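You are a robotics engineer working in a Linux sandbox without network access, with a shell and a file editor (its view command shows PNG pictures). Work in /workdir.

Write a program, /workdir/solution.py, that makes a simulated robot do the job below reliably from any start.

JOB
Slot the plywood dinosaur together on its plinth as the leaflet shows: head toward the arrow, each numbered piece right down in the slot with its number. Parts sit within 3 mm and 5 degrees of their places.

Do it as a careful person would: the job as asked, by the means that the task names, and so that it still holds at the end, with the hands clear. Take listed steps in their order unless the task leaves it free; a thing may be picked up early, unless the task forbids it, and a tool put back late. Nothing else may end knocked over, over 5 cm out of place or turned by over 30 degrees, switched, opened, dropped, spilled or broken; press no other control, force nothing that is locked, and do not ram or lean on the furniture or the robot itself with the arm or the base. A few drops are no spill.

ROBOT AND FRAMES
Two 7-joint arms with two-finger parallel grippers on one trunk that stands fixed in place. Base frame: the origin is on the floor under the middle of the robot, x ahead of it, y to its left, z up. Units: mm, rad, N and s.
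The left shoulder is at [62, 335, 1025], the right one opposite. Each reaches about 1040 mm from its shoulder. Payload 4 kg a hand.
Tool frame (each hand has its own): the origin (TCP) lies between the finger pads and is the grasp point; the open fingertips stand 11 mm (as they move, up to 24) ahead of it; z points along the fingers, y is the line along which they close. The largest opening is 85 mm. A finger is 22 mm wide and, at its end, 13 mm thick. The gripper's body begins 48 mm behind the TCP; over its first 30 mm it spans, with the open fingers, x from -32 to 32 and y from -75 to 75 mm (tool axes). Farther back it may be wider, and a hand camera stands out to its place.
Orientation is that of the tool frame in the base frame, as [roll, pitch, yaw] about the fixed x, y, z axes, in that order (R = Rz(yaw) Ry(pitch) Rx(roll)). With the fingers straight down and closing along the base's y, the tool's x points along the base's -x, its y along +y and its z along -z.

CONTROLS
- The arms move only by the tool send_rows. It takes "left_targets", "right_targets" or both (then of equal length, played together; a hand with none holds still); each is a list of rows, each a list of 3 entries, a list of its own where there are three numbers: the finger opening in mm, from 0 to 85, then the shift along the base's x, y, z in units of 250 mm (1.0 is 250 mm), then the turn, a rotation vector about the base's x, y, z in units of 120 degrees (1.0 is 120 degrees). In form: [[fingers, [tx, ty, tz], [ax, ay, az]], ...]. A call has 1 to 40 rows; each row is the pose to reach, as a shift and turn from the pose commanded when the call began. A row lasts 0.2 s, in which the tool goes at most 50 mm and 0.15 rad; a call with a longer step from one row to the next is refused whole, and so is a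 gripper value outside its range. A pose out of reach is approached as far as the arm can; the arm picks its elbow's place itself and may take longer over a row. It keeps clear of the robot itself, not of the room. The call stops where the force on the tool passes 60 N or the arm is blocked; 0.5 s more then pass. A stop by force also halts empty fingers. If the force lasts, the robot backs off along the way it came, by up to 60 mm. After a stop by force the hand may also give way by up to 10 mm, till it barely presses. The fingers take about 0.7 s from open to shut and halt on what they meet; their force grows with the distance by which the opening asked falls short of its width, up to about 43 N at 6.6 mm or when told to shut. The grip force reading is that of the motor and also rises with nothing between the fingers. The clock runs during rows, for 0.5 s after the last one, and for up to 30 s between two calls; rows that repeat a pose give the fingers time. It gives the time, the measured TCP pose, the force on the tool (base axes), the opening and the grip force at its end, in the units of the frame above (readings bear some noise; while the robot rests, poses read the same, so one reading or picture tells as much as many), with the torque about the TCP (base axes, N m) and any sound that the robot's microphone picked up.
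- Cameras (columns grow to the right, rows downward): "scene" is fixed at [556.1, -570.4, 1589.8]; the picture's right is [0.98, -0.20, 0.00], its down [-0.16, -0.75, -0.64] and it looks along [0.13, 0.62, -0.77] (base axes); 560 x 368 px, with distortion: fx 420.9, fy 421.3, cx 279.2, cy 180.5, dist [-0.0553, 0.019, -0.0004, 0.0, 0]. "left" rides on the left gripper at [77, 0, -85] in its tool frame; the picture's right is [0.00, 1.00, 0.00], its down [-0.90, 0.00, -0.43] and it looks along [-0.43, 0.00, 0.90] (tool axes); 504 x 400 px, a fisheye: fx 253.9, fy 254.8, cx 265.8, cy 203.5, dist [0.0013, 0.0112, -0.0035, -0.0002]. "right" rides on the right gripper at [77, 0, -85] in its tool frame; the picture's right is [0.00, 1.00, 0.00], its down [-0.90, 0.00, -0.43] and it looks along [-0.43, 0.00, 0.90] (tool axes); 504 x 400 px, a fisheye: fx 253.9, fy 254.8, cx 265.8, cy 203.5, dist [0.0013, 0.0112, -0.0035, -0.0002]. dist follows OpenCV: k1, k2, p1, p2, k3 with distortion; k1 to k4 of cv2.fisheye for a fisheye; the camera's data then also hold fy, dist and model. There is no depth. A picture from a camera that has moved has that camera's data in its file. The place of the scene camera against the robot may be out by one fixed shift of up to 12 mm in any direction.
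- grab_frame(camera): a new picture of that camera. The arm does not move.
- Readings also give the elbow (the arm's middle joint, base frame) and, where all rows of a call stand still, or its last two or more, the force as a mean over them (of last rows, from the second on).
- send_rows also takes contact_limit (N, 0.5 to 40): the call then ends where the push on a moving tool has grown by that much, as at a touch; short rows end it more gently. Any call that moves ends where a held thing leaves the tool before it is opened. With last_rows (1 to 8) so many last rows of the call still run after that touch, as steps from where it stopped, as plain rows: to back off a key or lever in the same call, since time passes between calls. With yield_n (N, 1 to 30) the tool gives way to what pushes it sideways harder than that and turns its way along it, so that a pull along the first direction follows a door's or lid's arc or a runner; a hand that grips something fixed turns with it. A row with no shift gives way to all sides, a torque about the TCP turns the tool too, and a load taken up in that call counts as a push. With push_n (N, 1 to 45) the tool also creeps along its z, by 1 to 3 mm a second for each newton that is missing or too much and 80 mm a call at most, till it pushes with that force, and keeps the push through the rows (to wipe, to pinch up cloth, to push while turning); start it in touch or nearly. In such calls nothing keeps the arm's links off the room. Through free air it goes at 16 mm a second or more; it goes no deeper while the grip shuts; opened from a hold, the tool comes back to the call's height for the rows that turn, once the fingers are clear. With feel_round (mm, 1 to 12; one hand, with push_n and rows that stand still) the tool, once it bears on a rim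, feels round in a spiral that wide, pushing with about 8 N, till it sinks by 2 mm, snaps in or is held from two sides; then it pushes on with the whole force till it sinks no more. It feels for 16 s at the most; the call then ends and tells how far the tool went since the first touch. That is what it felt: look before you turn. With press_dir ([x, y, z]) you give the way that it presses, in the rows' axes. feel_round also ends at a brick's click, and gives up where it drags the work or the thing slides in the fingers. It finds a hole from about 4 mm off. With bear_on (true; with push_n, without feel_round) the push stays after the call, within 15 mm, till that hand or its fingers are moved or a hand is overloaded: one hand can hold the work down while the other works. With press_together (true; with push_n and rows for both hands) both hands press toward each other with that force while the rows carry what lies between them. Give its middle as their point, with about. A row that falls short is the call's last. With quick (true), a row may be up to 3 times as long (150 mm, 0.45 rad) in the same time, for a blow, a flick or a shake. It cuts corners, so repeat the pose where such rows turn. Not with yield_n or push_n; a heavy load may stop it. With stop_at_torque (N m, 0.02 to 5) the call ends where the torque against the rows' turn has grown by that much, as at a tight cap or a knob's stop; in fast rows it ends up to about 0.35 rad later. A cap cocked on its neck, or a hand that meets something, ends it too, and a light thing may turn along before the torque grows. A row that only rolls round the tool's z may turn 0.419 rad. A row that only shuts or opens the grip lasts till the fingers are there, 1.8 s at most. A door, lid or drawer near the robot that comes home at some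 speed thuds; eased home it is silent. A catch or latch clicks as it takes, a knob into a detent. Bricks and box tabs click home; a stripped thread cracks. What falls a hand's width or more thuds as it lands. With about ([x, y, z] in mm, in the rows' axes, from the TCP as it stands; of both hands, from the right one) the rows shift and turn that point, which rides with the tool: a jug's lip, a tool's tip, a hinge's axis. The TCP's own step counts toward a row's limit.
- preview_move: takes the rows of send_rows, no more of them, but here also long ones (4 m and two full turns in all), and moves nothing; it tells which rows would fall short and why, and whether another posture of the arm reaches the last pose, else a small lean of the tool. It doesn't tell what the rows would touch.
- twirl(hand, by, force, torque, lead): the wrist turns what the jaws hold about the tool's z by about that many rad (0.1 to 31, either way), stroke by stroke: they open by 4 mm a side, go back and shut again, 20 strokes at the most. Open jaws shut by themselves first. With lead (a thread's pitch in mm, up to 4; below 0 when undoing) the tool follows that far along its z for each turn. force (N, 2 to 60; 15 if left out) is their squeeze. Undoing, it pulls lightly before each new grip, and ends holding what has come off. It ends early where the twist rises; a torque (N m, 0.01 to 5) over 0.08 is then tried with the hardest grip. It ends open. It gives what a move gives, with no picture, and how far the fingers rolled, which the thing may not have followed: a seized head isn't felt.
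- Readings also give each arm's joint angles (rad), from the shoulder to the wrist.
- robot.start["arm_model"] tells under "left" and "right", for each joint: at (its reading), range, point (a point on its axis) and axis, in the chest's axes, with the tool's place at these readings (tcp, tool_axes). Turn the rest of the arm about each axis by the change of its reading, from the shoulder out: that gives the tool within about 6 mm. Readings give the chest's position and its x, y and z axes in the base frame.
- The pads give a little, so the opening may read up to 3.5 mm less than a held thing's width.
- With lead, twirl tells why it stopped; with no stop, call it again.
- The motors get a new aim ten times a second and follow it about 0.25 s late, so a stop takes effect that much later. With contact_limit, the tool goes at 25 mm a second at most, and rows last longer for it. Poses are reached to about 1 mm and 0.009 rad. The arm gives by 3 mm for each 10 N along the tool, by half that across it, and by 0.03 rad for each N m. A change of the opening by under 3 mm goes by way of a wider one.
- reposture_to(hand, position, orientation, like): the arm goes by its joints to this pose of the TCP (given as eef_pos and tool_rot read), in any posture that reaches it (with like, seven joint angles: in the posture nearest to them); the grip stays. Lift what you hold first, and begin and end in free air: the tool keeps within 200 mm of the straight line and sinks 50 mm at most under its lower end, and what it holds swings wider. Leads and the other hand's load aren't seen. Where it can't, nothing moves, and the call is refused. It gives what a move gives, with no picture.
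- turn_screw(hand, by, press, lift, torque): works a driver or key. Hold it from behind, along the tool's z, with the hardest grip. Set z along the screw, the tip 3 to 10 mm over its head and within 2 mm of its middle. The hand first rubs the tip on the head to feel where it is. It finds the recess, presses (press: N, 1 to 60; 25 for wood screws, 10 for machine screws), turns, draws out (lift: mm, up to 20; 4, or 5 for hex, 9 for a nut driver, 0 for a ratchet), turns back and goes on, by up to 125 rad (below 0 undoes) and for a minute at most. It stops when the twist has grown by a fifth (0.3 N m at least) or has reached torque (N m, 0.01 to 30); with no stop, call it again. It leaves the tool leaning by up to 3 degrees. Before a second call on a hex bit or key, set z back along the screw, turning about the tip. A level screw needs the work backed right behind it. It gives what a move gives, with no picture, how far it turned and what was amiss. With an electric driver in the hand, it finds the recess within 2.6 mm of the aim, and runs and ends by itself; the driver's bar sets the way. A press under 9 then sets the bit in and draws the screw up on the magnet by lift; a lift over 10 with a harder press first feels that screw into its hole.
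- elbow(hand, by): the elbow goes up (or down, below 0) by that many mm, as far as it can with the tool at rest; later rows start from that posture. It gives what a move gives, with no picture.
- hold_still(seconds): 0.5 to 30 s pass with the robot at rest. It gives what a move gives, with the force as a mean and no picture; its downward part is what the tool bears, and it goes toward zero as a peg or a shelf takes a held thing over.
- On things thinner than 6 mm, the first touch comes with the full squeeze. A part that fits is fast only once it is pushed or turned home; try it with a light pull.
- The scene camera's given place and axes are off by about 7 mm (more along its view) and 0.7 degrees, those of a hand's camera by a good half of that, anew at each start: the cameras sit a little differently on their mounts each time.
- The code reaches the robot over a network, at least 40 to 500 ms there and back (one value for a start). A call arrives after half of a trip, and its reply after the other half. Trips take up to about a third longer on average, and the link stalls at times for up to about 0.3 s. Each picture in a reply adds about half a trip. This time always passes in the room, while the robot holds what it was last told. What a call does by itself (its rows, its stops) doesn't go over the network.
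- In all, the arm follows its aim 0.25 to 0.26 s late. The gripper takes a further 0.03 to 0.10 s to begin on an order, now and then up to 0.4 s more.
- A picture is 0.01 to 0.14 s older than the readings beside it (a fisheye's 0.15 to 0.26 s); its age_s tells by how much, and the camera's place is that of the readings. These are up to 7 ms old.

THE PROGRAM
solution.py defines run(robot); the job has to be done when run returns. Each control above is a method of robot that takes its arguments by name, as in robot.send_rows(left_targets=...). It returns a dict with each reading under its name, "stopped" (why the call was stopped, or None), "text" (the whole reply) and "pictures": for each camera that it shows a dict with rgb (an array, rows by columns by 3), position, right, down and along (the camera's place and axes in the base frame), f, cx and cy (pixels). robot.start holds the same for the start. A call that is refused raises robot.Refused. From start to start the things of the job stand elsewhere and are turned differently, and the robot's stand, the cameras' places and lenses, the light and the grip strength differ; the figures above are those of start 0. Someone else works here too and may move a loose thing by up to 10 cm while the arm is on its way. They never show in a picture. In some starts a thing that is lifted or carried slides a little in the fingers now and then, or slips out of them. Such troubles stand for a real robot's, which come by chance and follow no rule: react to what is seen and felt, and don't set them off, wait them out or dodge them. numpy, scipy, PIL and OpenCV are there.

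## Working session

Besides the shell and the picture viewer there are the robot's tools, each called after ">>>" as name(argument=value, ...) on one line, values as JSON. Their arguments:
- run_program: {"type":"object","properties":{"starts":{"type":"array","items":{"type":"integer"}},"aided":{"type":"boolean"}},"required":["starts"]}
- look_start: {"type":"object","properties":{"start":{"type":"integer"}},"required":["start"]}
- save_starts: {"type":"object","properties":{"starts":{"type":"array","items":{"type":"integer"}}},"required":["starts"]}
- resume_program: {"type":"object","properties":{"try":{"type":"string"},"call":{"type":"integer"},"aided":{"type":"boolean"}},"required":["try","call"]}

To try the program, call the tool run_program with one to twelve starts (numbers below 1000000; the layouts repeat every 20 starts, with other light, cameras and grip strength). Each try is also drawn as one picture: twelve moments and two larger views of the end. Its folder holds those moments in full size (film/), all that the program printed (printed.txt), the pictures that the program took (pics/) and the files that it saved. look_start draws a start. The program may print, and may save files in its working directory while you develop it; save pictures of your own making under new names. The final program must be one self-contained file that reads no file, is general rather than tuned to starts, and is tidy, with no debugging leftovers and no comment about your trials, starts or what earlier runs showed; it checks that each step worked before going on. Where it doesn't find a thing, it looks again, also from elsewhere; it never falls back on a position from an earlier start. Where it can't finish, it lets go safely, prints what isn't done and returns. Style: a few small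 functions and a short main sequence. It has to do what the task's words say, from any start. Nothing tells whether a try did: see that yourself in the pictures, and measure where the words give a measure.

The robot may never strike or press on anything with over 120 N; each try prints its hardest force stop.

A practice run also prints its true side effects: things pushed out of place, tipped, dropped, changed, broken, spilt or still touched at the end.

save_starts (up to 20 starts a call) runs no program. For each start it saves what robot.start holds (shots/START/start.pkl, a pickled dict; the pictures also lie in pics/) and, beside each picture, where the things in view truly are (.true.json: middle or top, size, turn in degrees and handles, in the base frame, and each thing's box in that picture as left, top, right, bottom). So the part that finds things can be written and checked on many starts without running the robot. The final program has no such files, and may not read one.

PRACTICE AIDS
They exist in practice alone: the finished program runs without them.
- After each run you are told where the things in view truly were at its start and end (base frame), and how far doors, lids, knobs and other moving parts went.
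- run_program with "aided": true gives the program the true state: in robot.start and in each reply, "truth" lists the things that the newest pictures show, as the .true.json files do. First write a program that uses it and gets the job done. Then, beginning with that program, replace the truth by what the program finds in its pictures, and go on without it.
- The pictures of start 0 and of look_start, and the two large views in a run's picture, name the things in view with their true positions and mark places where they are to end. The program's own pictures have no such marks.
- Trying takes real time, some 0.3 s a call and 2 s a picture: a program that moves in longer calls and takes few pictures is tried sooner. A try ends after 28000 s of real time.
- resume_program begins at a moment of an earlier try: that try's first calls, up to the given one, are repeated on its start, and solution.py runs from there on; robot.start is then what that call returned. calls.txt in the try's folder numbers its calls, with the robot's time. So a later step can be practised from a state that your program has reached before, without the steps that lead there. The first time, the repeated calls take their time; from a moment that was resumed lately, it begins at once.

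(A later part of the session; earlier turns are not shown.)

View /workdir/v/a.png

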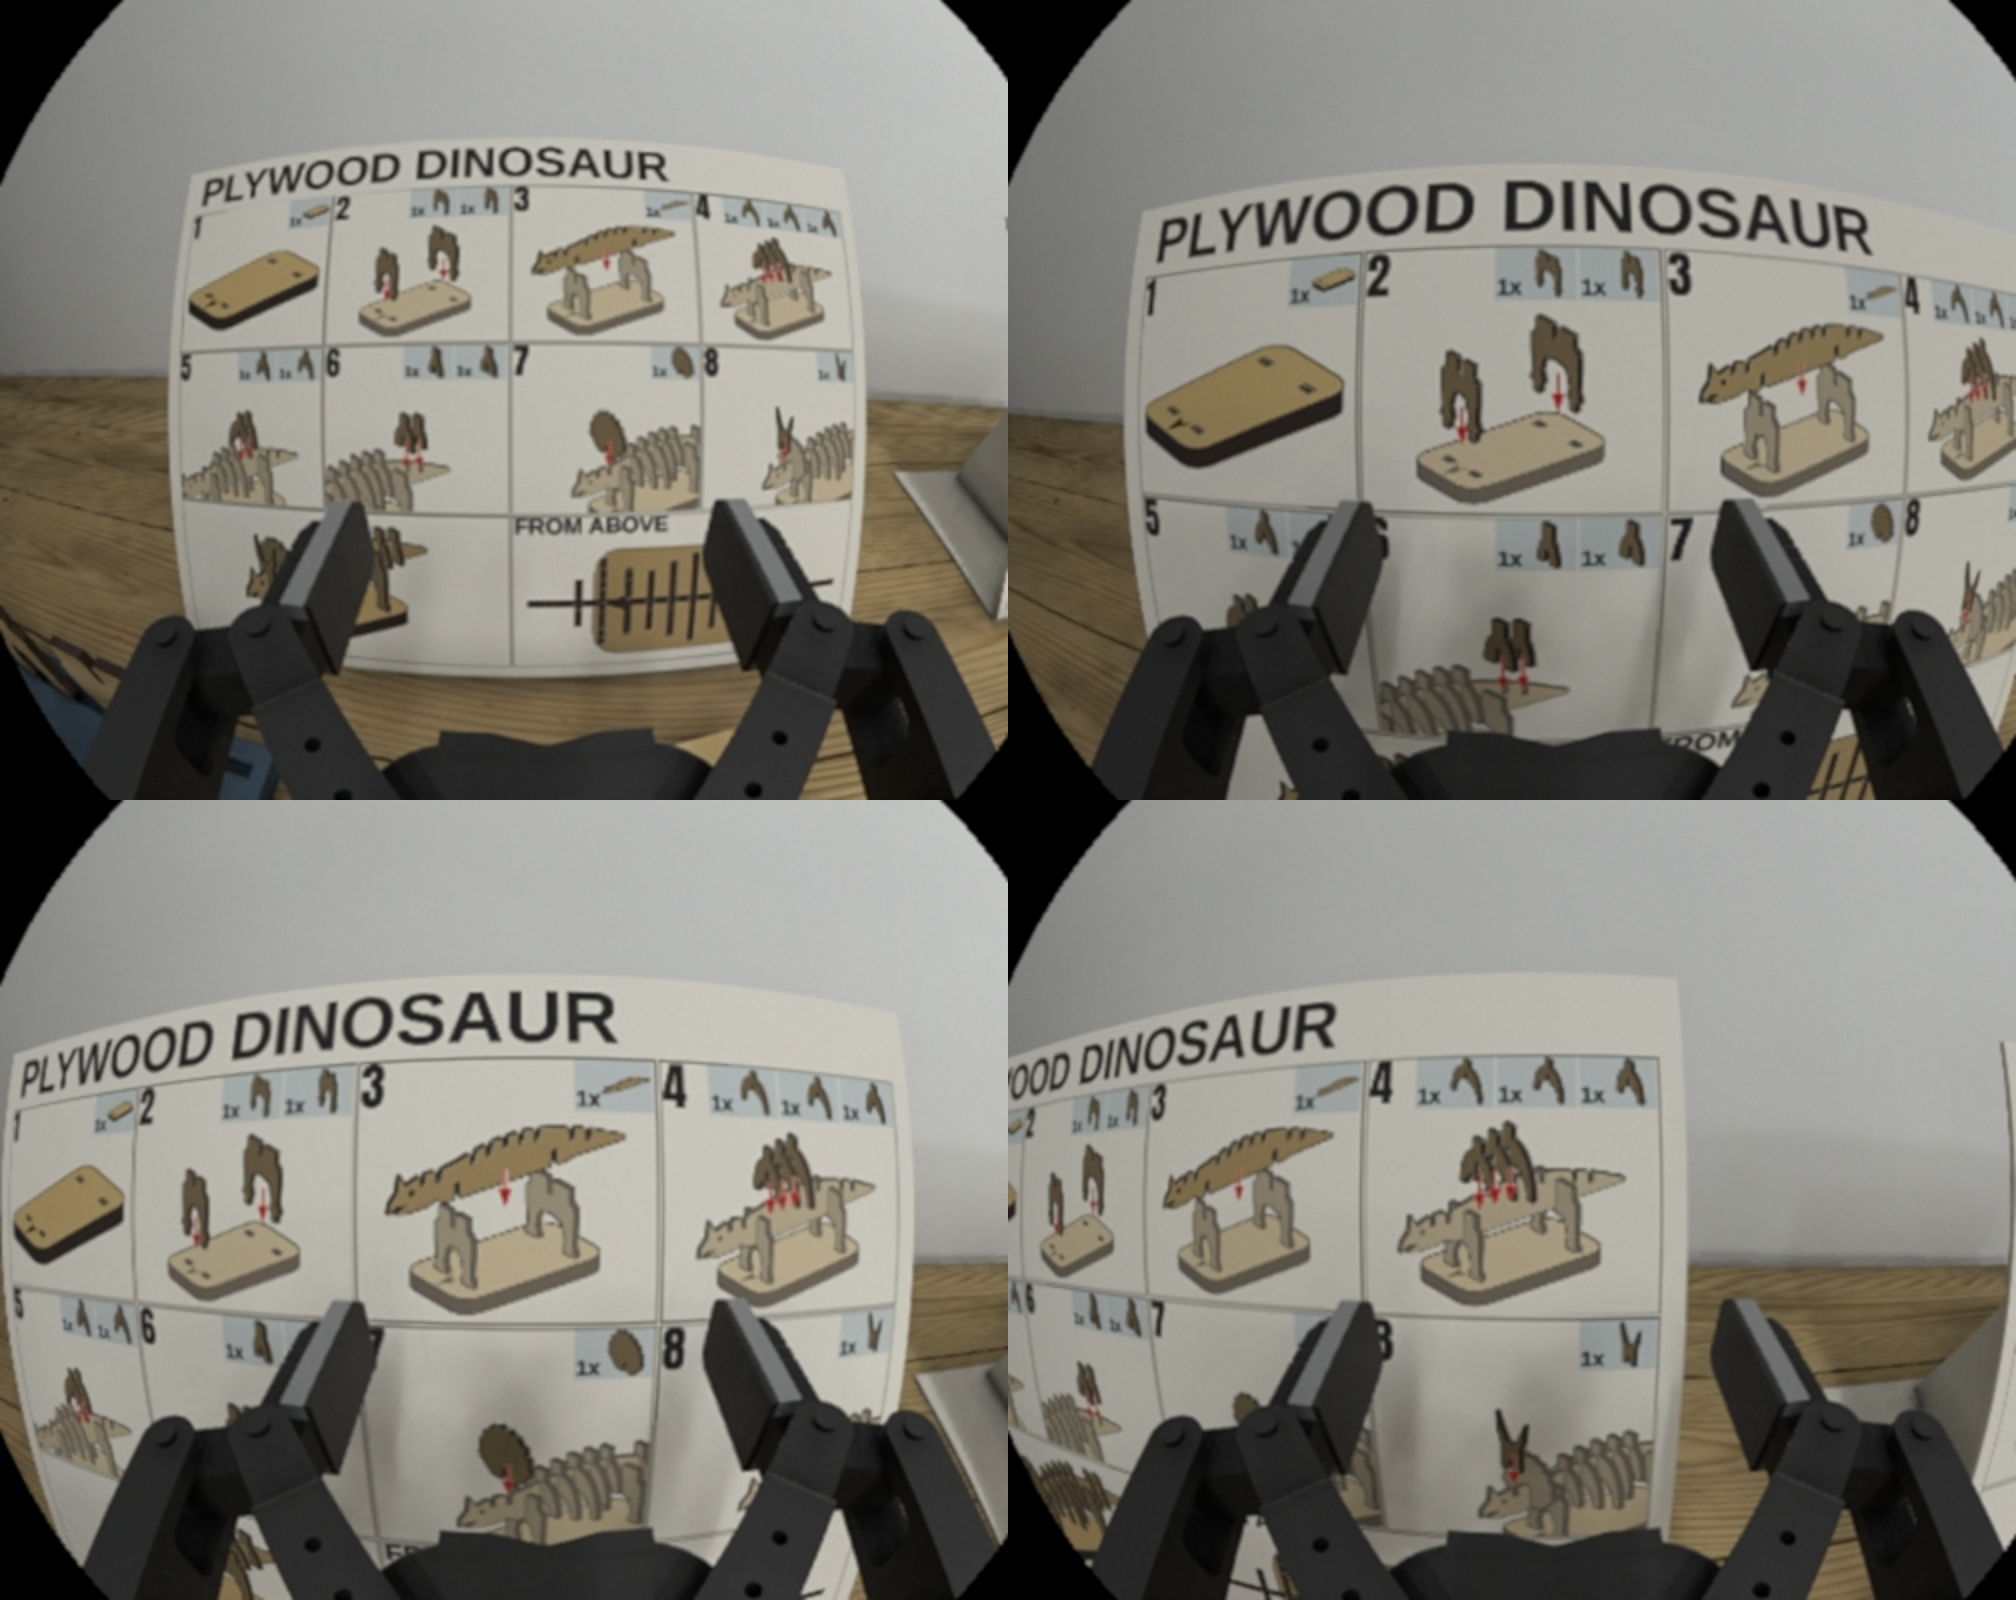

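View /workdir/v/d.png

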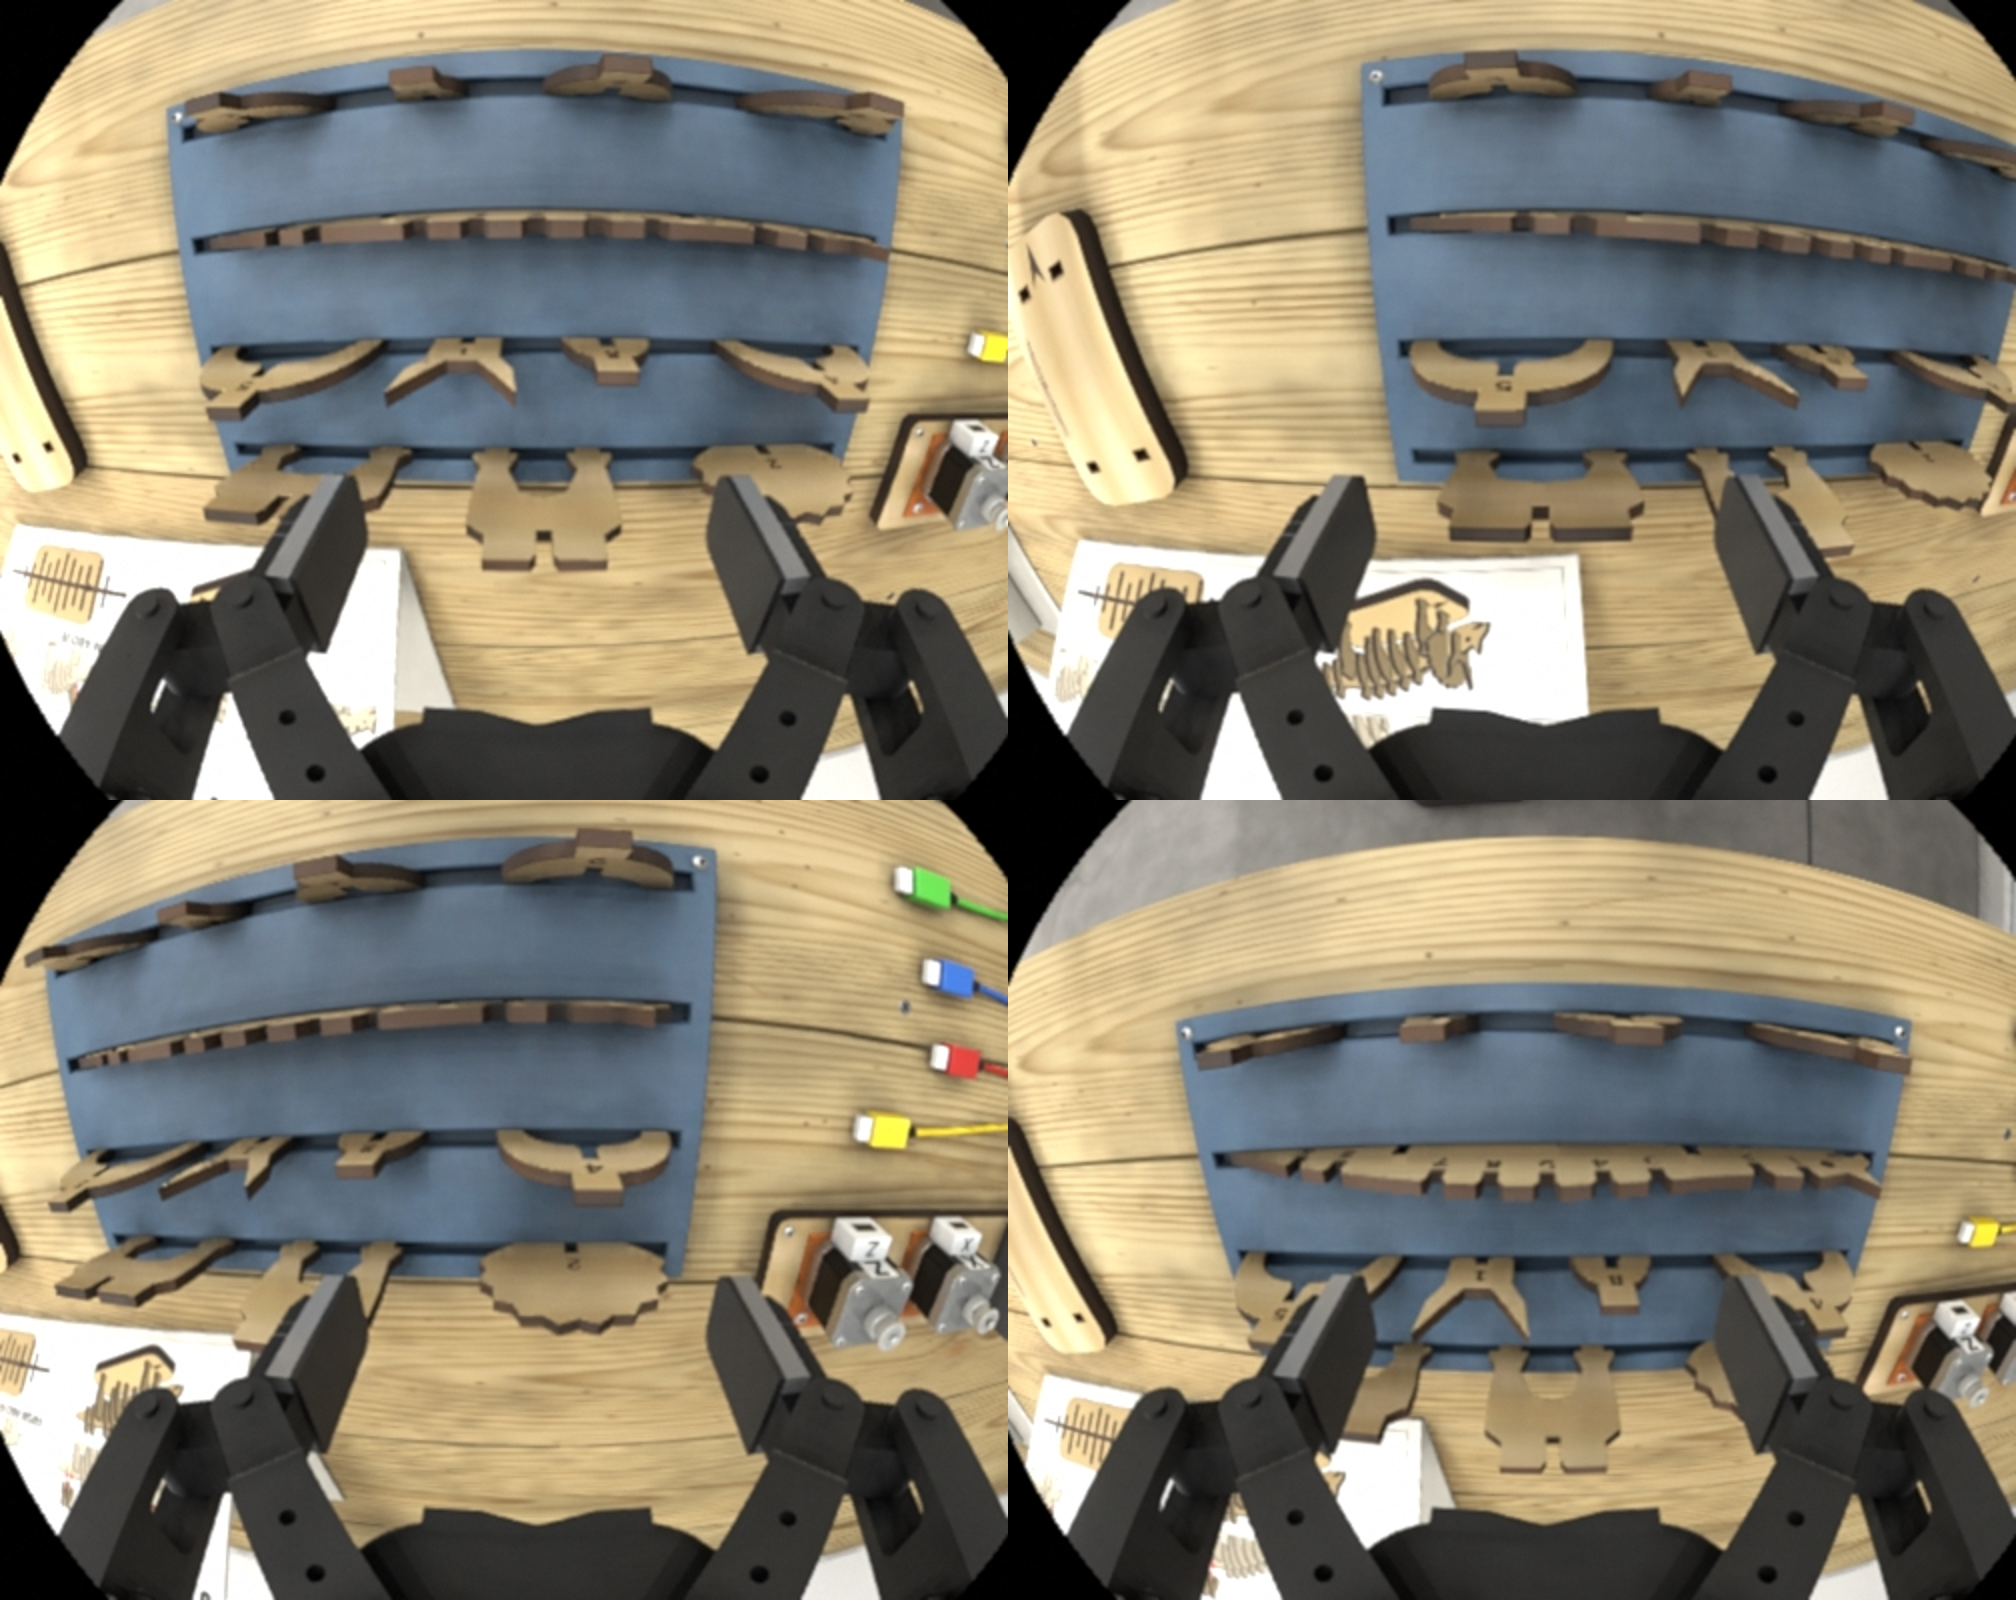

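View /workdir/v/b.png

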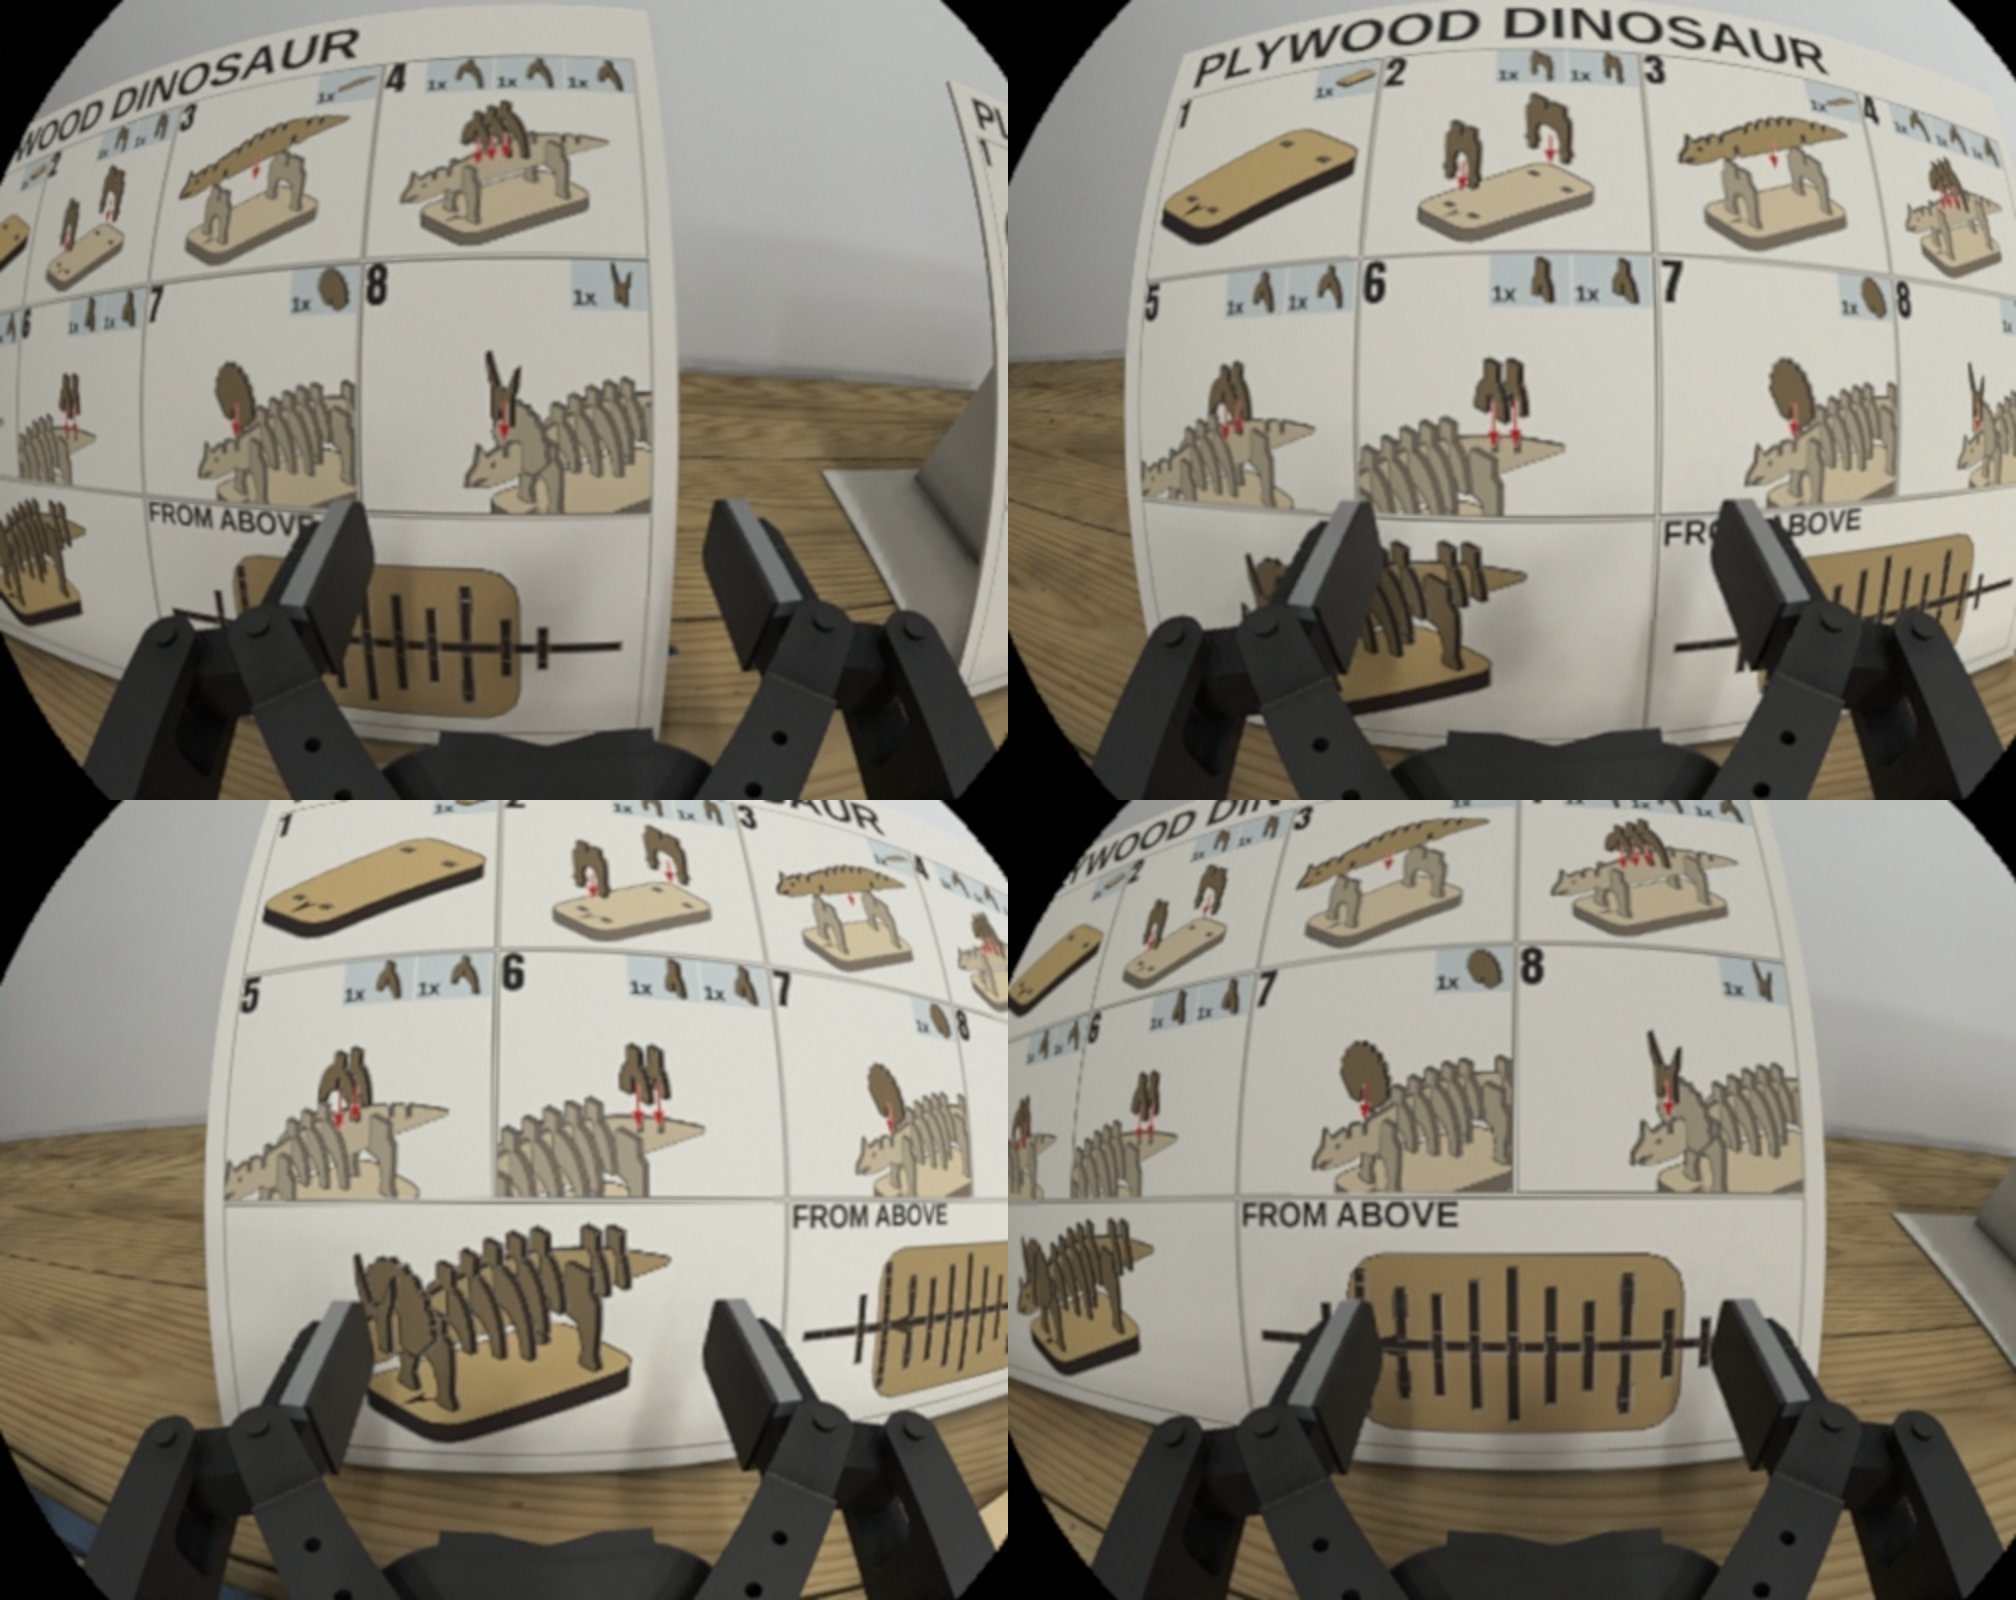

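View /workdir/v/c.png

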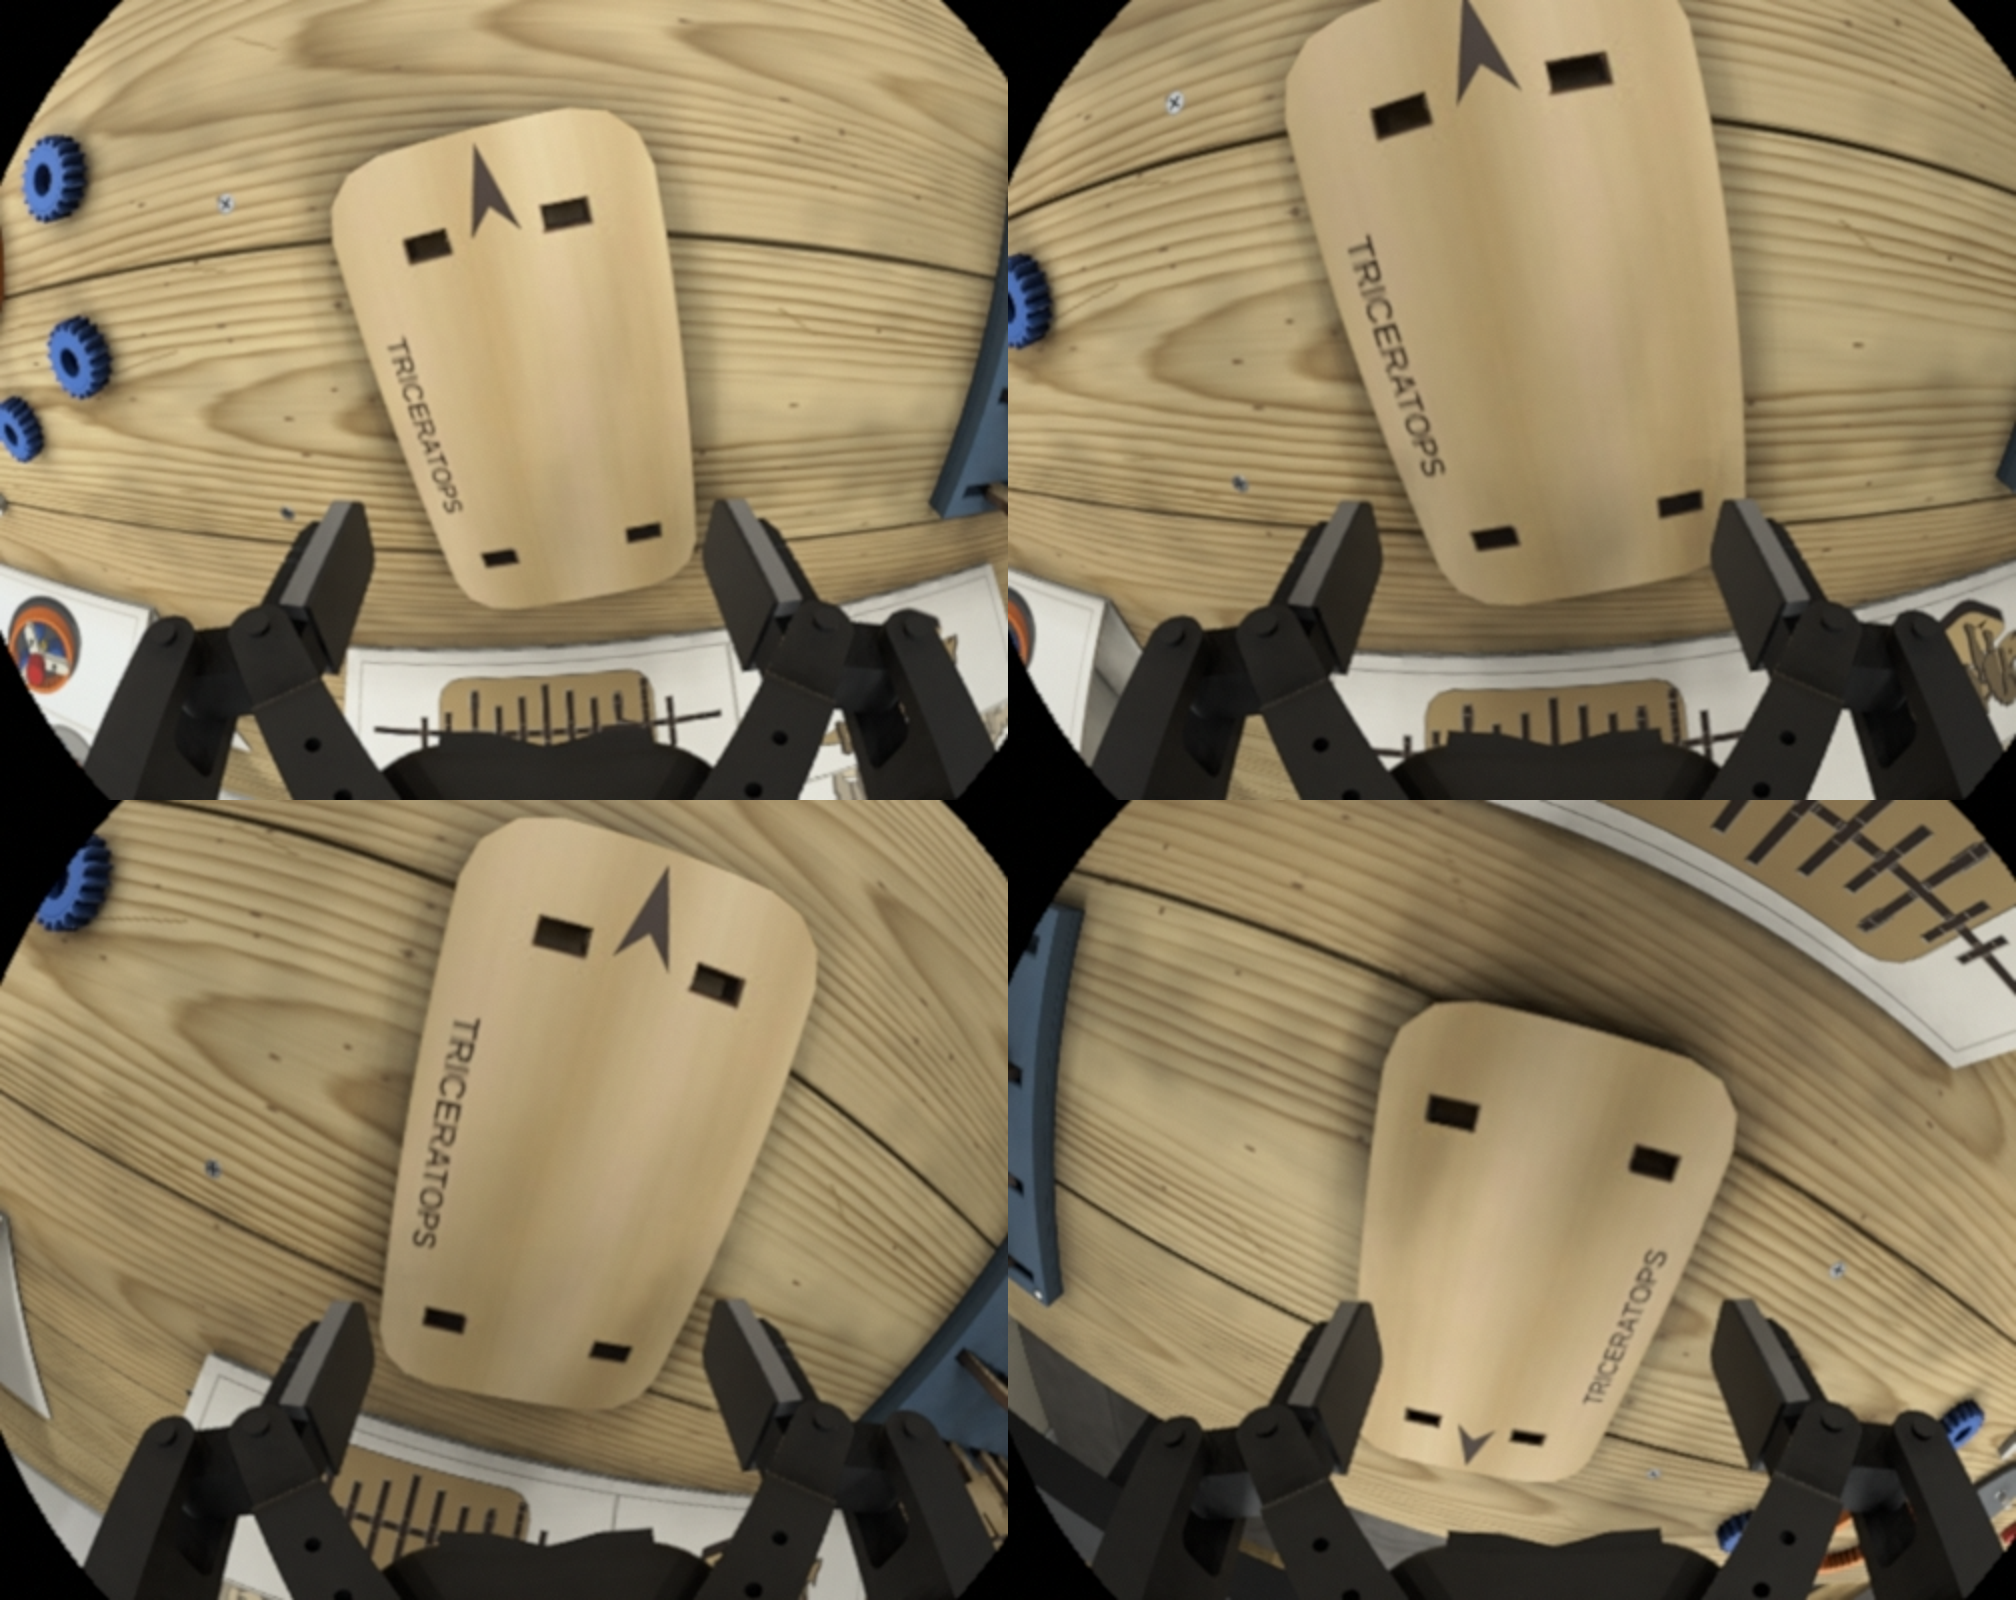

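```bash
cd /workdir; python3 -c "
import pickle
L=pickle.load(open('runs/004_start17/log.pkl','rb'))
print(L[2][2]['text']); print(L[3][2]['text']); print(L[-3][2]['text']); print(L[0][1]['truth'][:3]); print({k:v for k,v in L[0][1]['pictures']['right'].items() if k!='rgb'})
for t,o,q in L:
    for x in o['truth']:
        if 'hind' in x['name']: print(t,x['centre'],x['tilt'])
"; cat runs/004_start17/pics/003_right.json
```

```text
time_s: 8.9
left_eef_pos: [481.7, 251.4, 1044.8]
left_tool_rot: [-3.141, 0.0, -3.141]
left_ft_force: [0.1, -0.3, 0.7]
left_wrist_torque: [-0.03, -0.03, 0.0]
left_grip_width: 85.3
left_finger_force: 0.0
left_joint angles: [-0.091, 0.323, -0.379, 1.497, 0.12, 1.344, 2.845]
left_elbow: [192.9, 345.5, 1420.8]
right_eef_pos: [732.2, -267.5, 809.6]
right_tool_rot: [3.14, -0.002, -2.681]
right_ft_force: [0.0, 0.0, -1.2]
right_wrist_torque: [-0.01, 0.0, -0.02]
right_grip_width: 85.0
right_finger_force: 0.0
right_joint angles: [-0.204, 1.492, -1.714, 0.745, 1.62, 1.726, 3.06]
right_elbow: [466.2, -428.2, 1065.9]
right hand out of reach, approached as far as the arm can: row 4 (row 4: joint 7 at its end (1 is at the shoulder); short by 2.0 mm and 0.052 rad)
right joints allow a turn about the tool's z of: [6.109, 0.0]
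chest position: [0.1, 0.0, 1024.9]
chest axes: [[1.0, 0.0, 0.0], [0.0, 1.0, 0.0], [0.0, 0.0, 1.0]]
time_s: 15.6
left_eef_pos: [481.7, 251.5, 1044.7]
left_tool_rot: [-3.141, 0.0, -3.141]
left_ft_force: [0.7, 0.2, 0.2]
left_wrist_torque: [-0.05, -0.01, 0.03]
left_grip_width: 85.3
left_finger_force: 0.0
left_joint angles: [-0.091, 0.325, -0.379, 1.497, 0.12, 1.344, 2.845]
left_elbow: [192.9, 345.5, 1420.8]
right_eef_pos: [732.0, -267.7, 809.6]
right_tool_rot: [-3.138, 0.002, 0.466]
right_ft_force: [0.3, 0.5, 0.0]
right_wrist_torque: [0.01, 0.01, 0.03]
right_grip_width: 85.0
right_finger_force: 0.1
right_joint angles: [-0.206, 1.492, -1.716, 0.745, 1.62, 1.728, -0.075]
right_elbow: [468.2, -426.4, 1062.6]
right joints allow a turn about the tool's z of: [2.967, -3.142]
chest position: [0.1, 0.0, 1024.9]
chest axes: [[1.0, 0.0, 0.0], [0.0, 1.0, 0.0], [0.0, 0.0, 1.0]]
time_s: 60.9
left_eef_pos: [710.3, 24.9, 877.5]
left_tool_rot: [-3.14, 0.006, 3.14]
left_ft_force: [-0.4, -0.3, 0.7]
left_wrist_torque: [0.0, -0.05, -0.04]
left_grip_width: 85.3
left_finger_force: 0.1
left_joint angles: [0.429, 1.332, -0.332, 0.056, 0.33, 1.752, 2.695]
left_elbow: [435.0, 164.2, 1127.6]
left hand out of reach, approached as far as the arm can: row 2 (row 2: joint 4 at its end (1 is at the shoulder); short by 11.0 mm and 0.0 rad)
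right_eef_pos: [735.3, -276.9, 916.9]
right_tool_rot: [-3.117, -1.492, 0.045]
right_ft_force: [0.1, 0.6, -0.5]
right_wrist_torque: [0.01, 0.02, 0.0]
right_grip_width: 85.0
right_finger_force: 0.1
right_joint angles: [0.508, 1.086, 0.592, 2.112, -0.079, -1.412, -0.515]
right_elbow: [388.2, -152.7, 1214.2]
left joints allow a turn about the tool's z of: [0.349, -5.76]
chest position: [0.1, 0.0, 1024.9]
chest axes: [[1.0, 0.0, 0.0], [0.0, 1.0, 0.0], [0.0, 0.0, 1.0]]
[{'name': 'model plinth', 'centre': [704.0, -268.0, 749.0], 'size': [190.0, 104.0, 18.0], 'yaw': 12.0, 'tilt': 0, 'foot_top_z': [740.0, 758.0]}, {'name': 'fore leg piece', 'centre': [755.0, 129.0, 790.0], 'size': [66.0, 6.0, 87.0], 'yaw': -90.0, 'tilt': 0, 'foot_top_z': [746.0, 833.0]}, {'name': 'hind leg piece', 'centre': [755.0, 17.0, 790.0], 'size': [82.0, 6.0, 87.0], 'yaw': -90.0, 'tilt': 0, 'foot_top_z': [746.0, 833.0]}]
{'position': array([ 630.4, -267.6,  915.2]), 'right': array([ 0.0015,  1.    , -0.    ]), 'down': array([ 0.9019, -0.0013,  0.4321]), 'along': array([ 4.321e-01, -7.000e-04, -9.019e-01]), 'f': 253.9, 'cx': 265.8, 'cy': 203.5, 'fy': 254.8, 'dist': array([ 0.0013,  0.0112, -0.0035, -0.0002]), 'model': 'fisheye', 'age_s': 0.25}
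plinth0 [755.0, 17.0, 790.0] 0
plinth1 [755.0, 17.0, 790.0] 0
plinth2 [755.0, 17.0, 790.0] 0
plinth3 [755.0, 17.0, 790.0] 0
leaf0 [755.0, 17.0, 790.0] 0
leaf1 [755.0, 17.0, 790.0] 0
leaf2 [755.0, 17.0, 790.0] 0
leaf3 [755.0, 17.0, 790.0] 0
leaf4 [755.0, 17.0, 790.0] 0
leaf5 [755.0, 17.0, 790.0] 0
leaf6 [755.0, 17.0, 790.0] 0
leaf7 [755.0, 17.0, 790.0] 0
leaf8 [755.0, 27.0, 790.0] 0
leaf9 [748.0, 24.0, 789.0] 11
leaf10 [748.0, 24.0, 789.0] 11
rack0 [748.0, 24.0, 789.0] 11
rack1 [748.0, 24.0, 789.0] 11
rack2 [748.0, 24.0, 789.0] 11
rack3 [748.0, 24.0, 789.0] 11
rack4 [748.0, 24.0, 789.0] 11
rack5 [748.0, 24.0, 789.0] 11
rack6 [748.0, 24.0, 789.0] 11
rack7 [748.0, 24.0, 789.0] 11
rack8 [748.0, 24.0, 789.0] 11
{"position": [630.4, -267.6, 915.2], "right": [0.0015, 1.0, -0.0], "down": [0.9019, -0.0013, 0.4321], "along": [0.4321, -0.0007, -0.9019], "f": 253.9, "cx": 265.8, "cy": 203.5, "fy": 254.8, "dist": [0.0013, 0.0112, -0.0035, -0.0002], "model": "fisheye", "age_s": 0.25}
```

```bash
cd /workdir; cat > mv.py <<'E'
import numpy as np, cv2, pickle
from scipy.spatial.transform import Rotation as Rot
CAM_P=np.array([77.,0,-85]); 
CAM_R=np.array([[0,1,0],[-0.9031,0,-0.4294],[-0.4294,0,0.9031]]).T  # cols right,down,along in tool
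LOG=[]
class Arm:
    def __init__(s,robot,h):
        s.r,s.h=robot,h; s.g=85.; s.take(robot.start)
    def take(s,o):
        s.o=o; s.p=np.array(o[s.h+'_eef_pos'],float); s.R=Rot.from_euler('xyz',o[s.h+'_tool_rot']); s.q=np.array(o[s.h+'_joint angles'])
        for l in o['text'].split('\n'):
            if 'reach' in l or 'sound' in l or 'heard' in l: print('   !',l)
        if o['stopped']: print('   STOP',o['stopped'])
        return o
    def go(s,p=None,R=None,g=None,step=45,rest=0,**kw):
        p=s.p if p is None else np.array(p,float); R=s.R if R is None else R; g=s.g if g is None else g
        d=p-s.p; w=(R*s.R.inv()).as_rotvec()
        n=max(1,int(np.ceil(max(np.linalg.norm(d)/step,np.linalg.norm(w)/0.14))))
        rows=[[float(g),list(d*k/n/250),list(w*k/n/np.radians(120))] for k in range(1,n+1)]
        s.g=g
        return s.take(s.r.send_rows(**{s.h+'_targets':rows+rows[-1:]*rest},**kw))
    def fine(s,p,R,n=3,v=False):
        for k in range(n):
            s.go(p,R,rest=1)
            e=s.p-p; w=(s.R*R.inv()).as_rotvec()
            if v: print('   err',np.round(e,1),np.round(w,3))
            if np.linalg.norm(e)<0.35 and np.linalg.norm(w)<0.004: break
    def grip(s,g,n=1):
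        s.g=g; return s.take(s.r.send_rows(**{s.h+'_targets':[[float(g),[0,0,0],[0,0,0]]]*n}))
    def jump(s,p,R,like=None):
        kw={} if like is None else dict(like=list(map(float,like)))
        return s.take(s.r.reposture_to(hand=s.h,position=list(map(float,p)),orientation=list(map(float,R.as_euler('xyz'))),**kw))
    def snap(s,tag):
        o=s.r.grab_frame(camera=s.h); LOG.append((tag,s.h,o,s.o)); return o
def campose(pos,along,down):
    along=np.array(along,float);along/=np.linalg.norm(along); down=np.array(down,float); down-=along*(down@along); down/=np.linalg.norm(down)
    C=np.array([np.cross(down,along),down,along]).T
    R=Rot.from_matrix(C@CAM_R.T)
    return np.array(pos)-R.apply(CAM_P),R
def down(yaw,tilt=0): return Rot.from_euler('z',yaw)*Rot.from_euler('xyz',[np.pi,0,np.pi])*Rot.from_euler('y',tilt)
def truth(o,name):
    for t in o['truth']:
        if t['name']==name: return t
E
cat > e2.py <<'E'
def run(robot):
    L,R=Arm(robot,'left'),Arm(robot,'right')
    print('settle test')
    for p in [(600,-268,950),(660,-200,870),(700,-300,850)]:
        p=np.array(p,float)
        R.go(p,down(0)); print(np.round(R.p-p,1))
        for k in range(2):
            R.take(robot.hold_still(seconds=0.5)); print(' hold',np.round(R.p-p,1))
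        R.fine(p,down(0),5,True)
    p=R.p.copy()
    for d in [(0.5,0,0),(0.5,0,0),(0.5,0,0),(-0.5,0,0),(-0.5,0,0),(-0.5,0,0),(0,1,0),(0,-1,0),(0,0,-1),(0,0,-1),(0,0,1)]:
        a=R.p.copy(); R.go(R.p+d,rest=1); print(d,np.round(R.p-a,1))
    # calibration views of the plinth
    c=np.array([704,-268,758.])
    for k,(yaw,tilt,h) in enumerate([(0,0,80),(-1,0,80),(-2,0,80),(-3,0,80),(-3.14,0.5,90),(-4.2,0.3,80),(-4.7,0,60),(-4.7,-0.4,100),(-3.6,0,80)]):
        R.go(c+[-10,0,h],down(yaw,tilt),rest=2); R.snap(f'pl{k}'); print(k,R.p,R.q)
    # drag test
    Rd=down(np.radians(-90+12)); R.go(c+[0,0,60],down(-2.4)); R.go(c+[0,0,40],Rd,g=85); R.go(c+[0,0,18],Rd)
    o=R.go(c+[0,0,0],Rd,step=2,contact_limit=5); print(o['text'])
    o=R.go(R.p+[-80,30,0],Rot.from_euler('z',-0.7)*R.R,step=6,push_n=10); print(o['text'])
    R.go(R.p+[0,0,80],rest=2); o=R.snap('after'); print(truth(o,'model plinth'))
    pickle.dump(LOG,open('log.pkl','wb'))
E
cat mv.py e2.py > solution.py
```

```text
(no output)
```

>>> run_program(starts=[17], aided=true)

```text
start 17: the program ran to its end; ended at 79 s after 60 calls; force stops 0; side effects: none; picture: runs/005_start17/film.png
truly, at the start (base frame, mm): model plinth middle [704.0, -268.0, 749.0], turned 12.0 degrees; fore leg piece middle [755.0, 129.0, 790.0], turned -90.0 degrees; hind leg piece middle [755.0, 17.0, 790.0], turned -90.0 degrees; dinosaur spine middle [643.0, 125.0, 772.0], turned -90.0 degrees; horn piece middle [699.0, 96.0, 779.0], turned -90.0 degrees; neck frill middle [755.0, 243.0, 780.0], turned -90.0 degrees; shoulder rib middle [587.0, 9.0, 776.0], turned -90.0 degrees; chest rib middle [699.0, 247.0, 781.0], turned -90.0 degrees; belly rib middle [699.0, 11.0, 785.0], turned -90.0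 degrees; flank rib middle [587.0, 247.0, 778.0], turned -90.0 degrees; loin rib middle [587.0, 155.0, 773.0], turned -90.0 degrees; large tail bone middle [699.0, 157.0, 769.0], turned -90.0 degrees; small tail bone middle [587.0, 83.0, 767.0], turned -90.0 degrees; green plug middle [562.0, 416.0, 746.0], turned 180.0 degrees; blue plug middle [605.0, 438.0, 746.0], turned 180.0 degrees; planet gear middle [596.0, -480.0, 747.0], turned -90.0 degrees
truly, at the end (base frame, mm): model plinth middle [647.0, -251.0, 749.0], turned -4.0 degrees; fore leg piece middle [755.0, 129.0, 790.0], turned -90.0 degrees; hind leg piece middle [755.0, 17.0, 790.0], turned -90.0 degrees; dinosaur spine middle [643.0, 125.0, 772.0], turned -90.0 degrees; horn piece middle [699.0, 96.0, 779.0], turned -90.0 degrees; neck frill middle [755.0, 243.0, 780.0], turned -90.0 degrees; shoulder rib middle [587.0, 9.0, 776.0], turned -90.0 degrees; chest rib middle [699.0, 247.0, 781.0], turned -90.0 degrees; belly rib middle [699.0, 11.0, 785.0], turned -90.0 degrees; flank rib middle [587.0, 247.0, 778.0], turned -90.0 degrees; loin rib middle [587.0, 155.0, 773.0], turned -90.0 degrees; large tail bone middle [699.0, 157.0, 769.0], turned -90.0 degrees; small tail bone middle [587.0, 83.0, 767.0], turned -90.0 degrees; planet gear middle [596.0, -480.0, 747.0], turned -90.0 degrees; planet gear middle [681.0, -485.0, 747.0], turned -83.0 degrees; plywood dinosaur leaflet middle [939.0, -157.0, 873.0], turned -86.0 degrees
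.     0.716 -0.197  1.667  0.623  0.325 -0.667]
5 [ 694.8 -268.1  838.4] [ 0.265  0.899  0.068  1.178  0.279  0.99  -1.424]
6 [ 694.5 -268.6  817.4] [ 0.105  0.991  0.023  1.    -0.019  1.155 -1.648]
7 [ 693.  -267.5  858.8] [-0.171  0.977 -0.19   0.991 -0.258  1.22  -1.398]
8 [ 694.8 -267.   836.6] [ 0.003  0.984 -0.232  0.979  0.209  1.199 -0.67 ]
   STOP stopped in row 8 (right hand): the force on the tool changed by as much as was asked; the commanded pose now lies on the row's line, as far along as the tool got
time_s: 73.4
left_eef_pos: [481.5, 251.5, 1044.8]
left_tool_rot: [-3.141, 0.0, -3.141]
left_ft_force: [-0.1, -0.4, -0.2]
left_wrist_torque: [0.0, 0.02, 0.0]
left_grip_width: 85.3
left_finger_force: 0.1
left_joint angles: [-0.091, 0.323, -0.379, 1.497, 0.12, 1.344, 2.845]
left_elbow: [188.0, 349.0, 1424.3]
right_eef_pos: [704.2, -267.4, 768.7]
right_tool_rot: [3.141, 0.0, 1.782]
right_ft_force: [-0.2, 0.0, 0.9]
right_wrist_torque: [0.03, 0.02, -0.01]
right_grip_width: 85.0
right_finger_force: 0.4
right_joint angles: [-0.143, 1.164, -0.644, 0.969, 0.641, 1.178, 1.36]
right_elbow: [441.4, -392.3, 1196.5]
right joints allow a turn about the tool's z of: [5.061, -1.92]
chest position: [0.1, 0.0, 1024.9]
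chest axes: [[1.0, 0.0, 0.0], [0.0, 1.0, 0.0], [0.0, 0.0, 1.0]]
stopped in row 8 (right hand): the force on the tool changed by as much as was asked; the commanded pose now lies on the row's line, as far along as the tool got
time_s: 77.1
left_eef_pos: [481.3, 251.5, 1044.9]
left_tool_rot: [-3.141, 0.0, -3.141]
left_ft_force: [-0.4, -0.6, -0.2]
left_wrist_torque: [0.04, 0.0, -0.02]
left_grip_width: 85.3
left_finger_force: 0.1
left_joint angles: [-0.091, 0.323, -0.379, 1.497, 0.12, 1.344, 2.845]
left_elbow: [188.0, 349.0, 1424.3]
right_eef_pos: [626.8, -237.8, 767.9]
right_tool_rot: [3.126, -0.005, 1.081]
right_ft_force: [1.9, -1.4, 10.9]
right_wrist_torque: [-0.23, -0.09, 0.15]
right_grip_width: 86.5
right_finger_force: 3.2
right_joint angles: [-0.084, 0.972, -0.471, 1.363, 0.503, 0.909, 0.565]
right_elbow: [405.0, -369.5, 1267.3]
right joints allow a turn about the tool's z of: [4.538, -2.793]
chest position: [-0.1, 0.0, 1024.9]
chest axes: [[1.0, 0.0, 0.0002], [0.0, 1.0, 0.0], [-0.0002, 0.0, 1.0]]
   STOP stopped in row 3 (right hand): the held thing left the tool; the commanded pose is now the measured one
{'name': 'model plinth', 'centre': [647.0, -251.0, 749.0], 'size': [190.0, 104.0, 18.0], 'yaw': -4.0, 'tilt': 0, 'foot_top_z': [740.0, 758.0]}
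```

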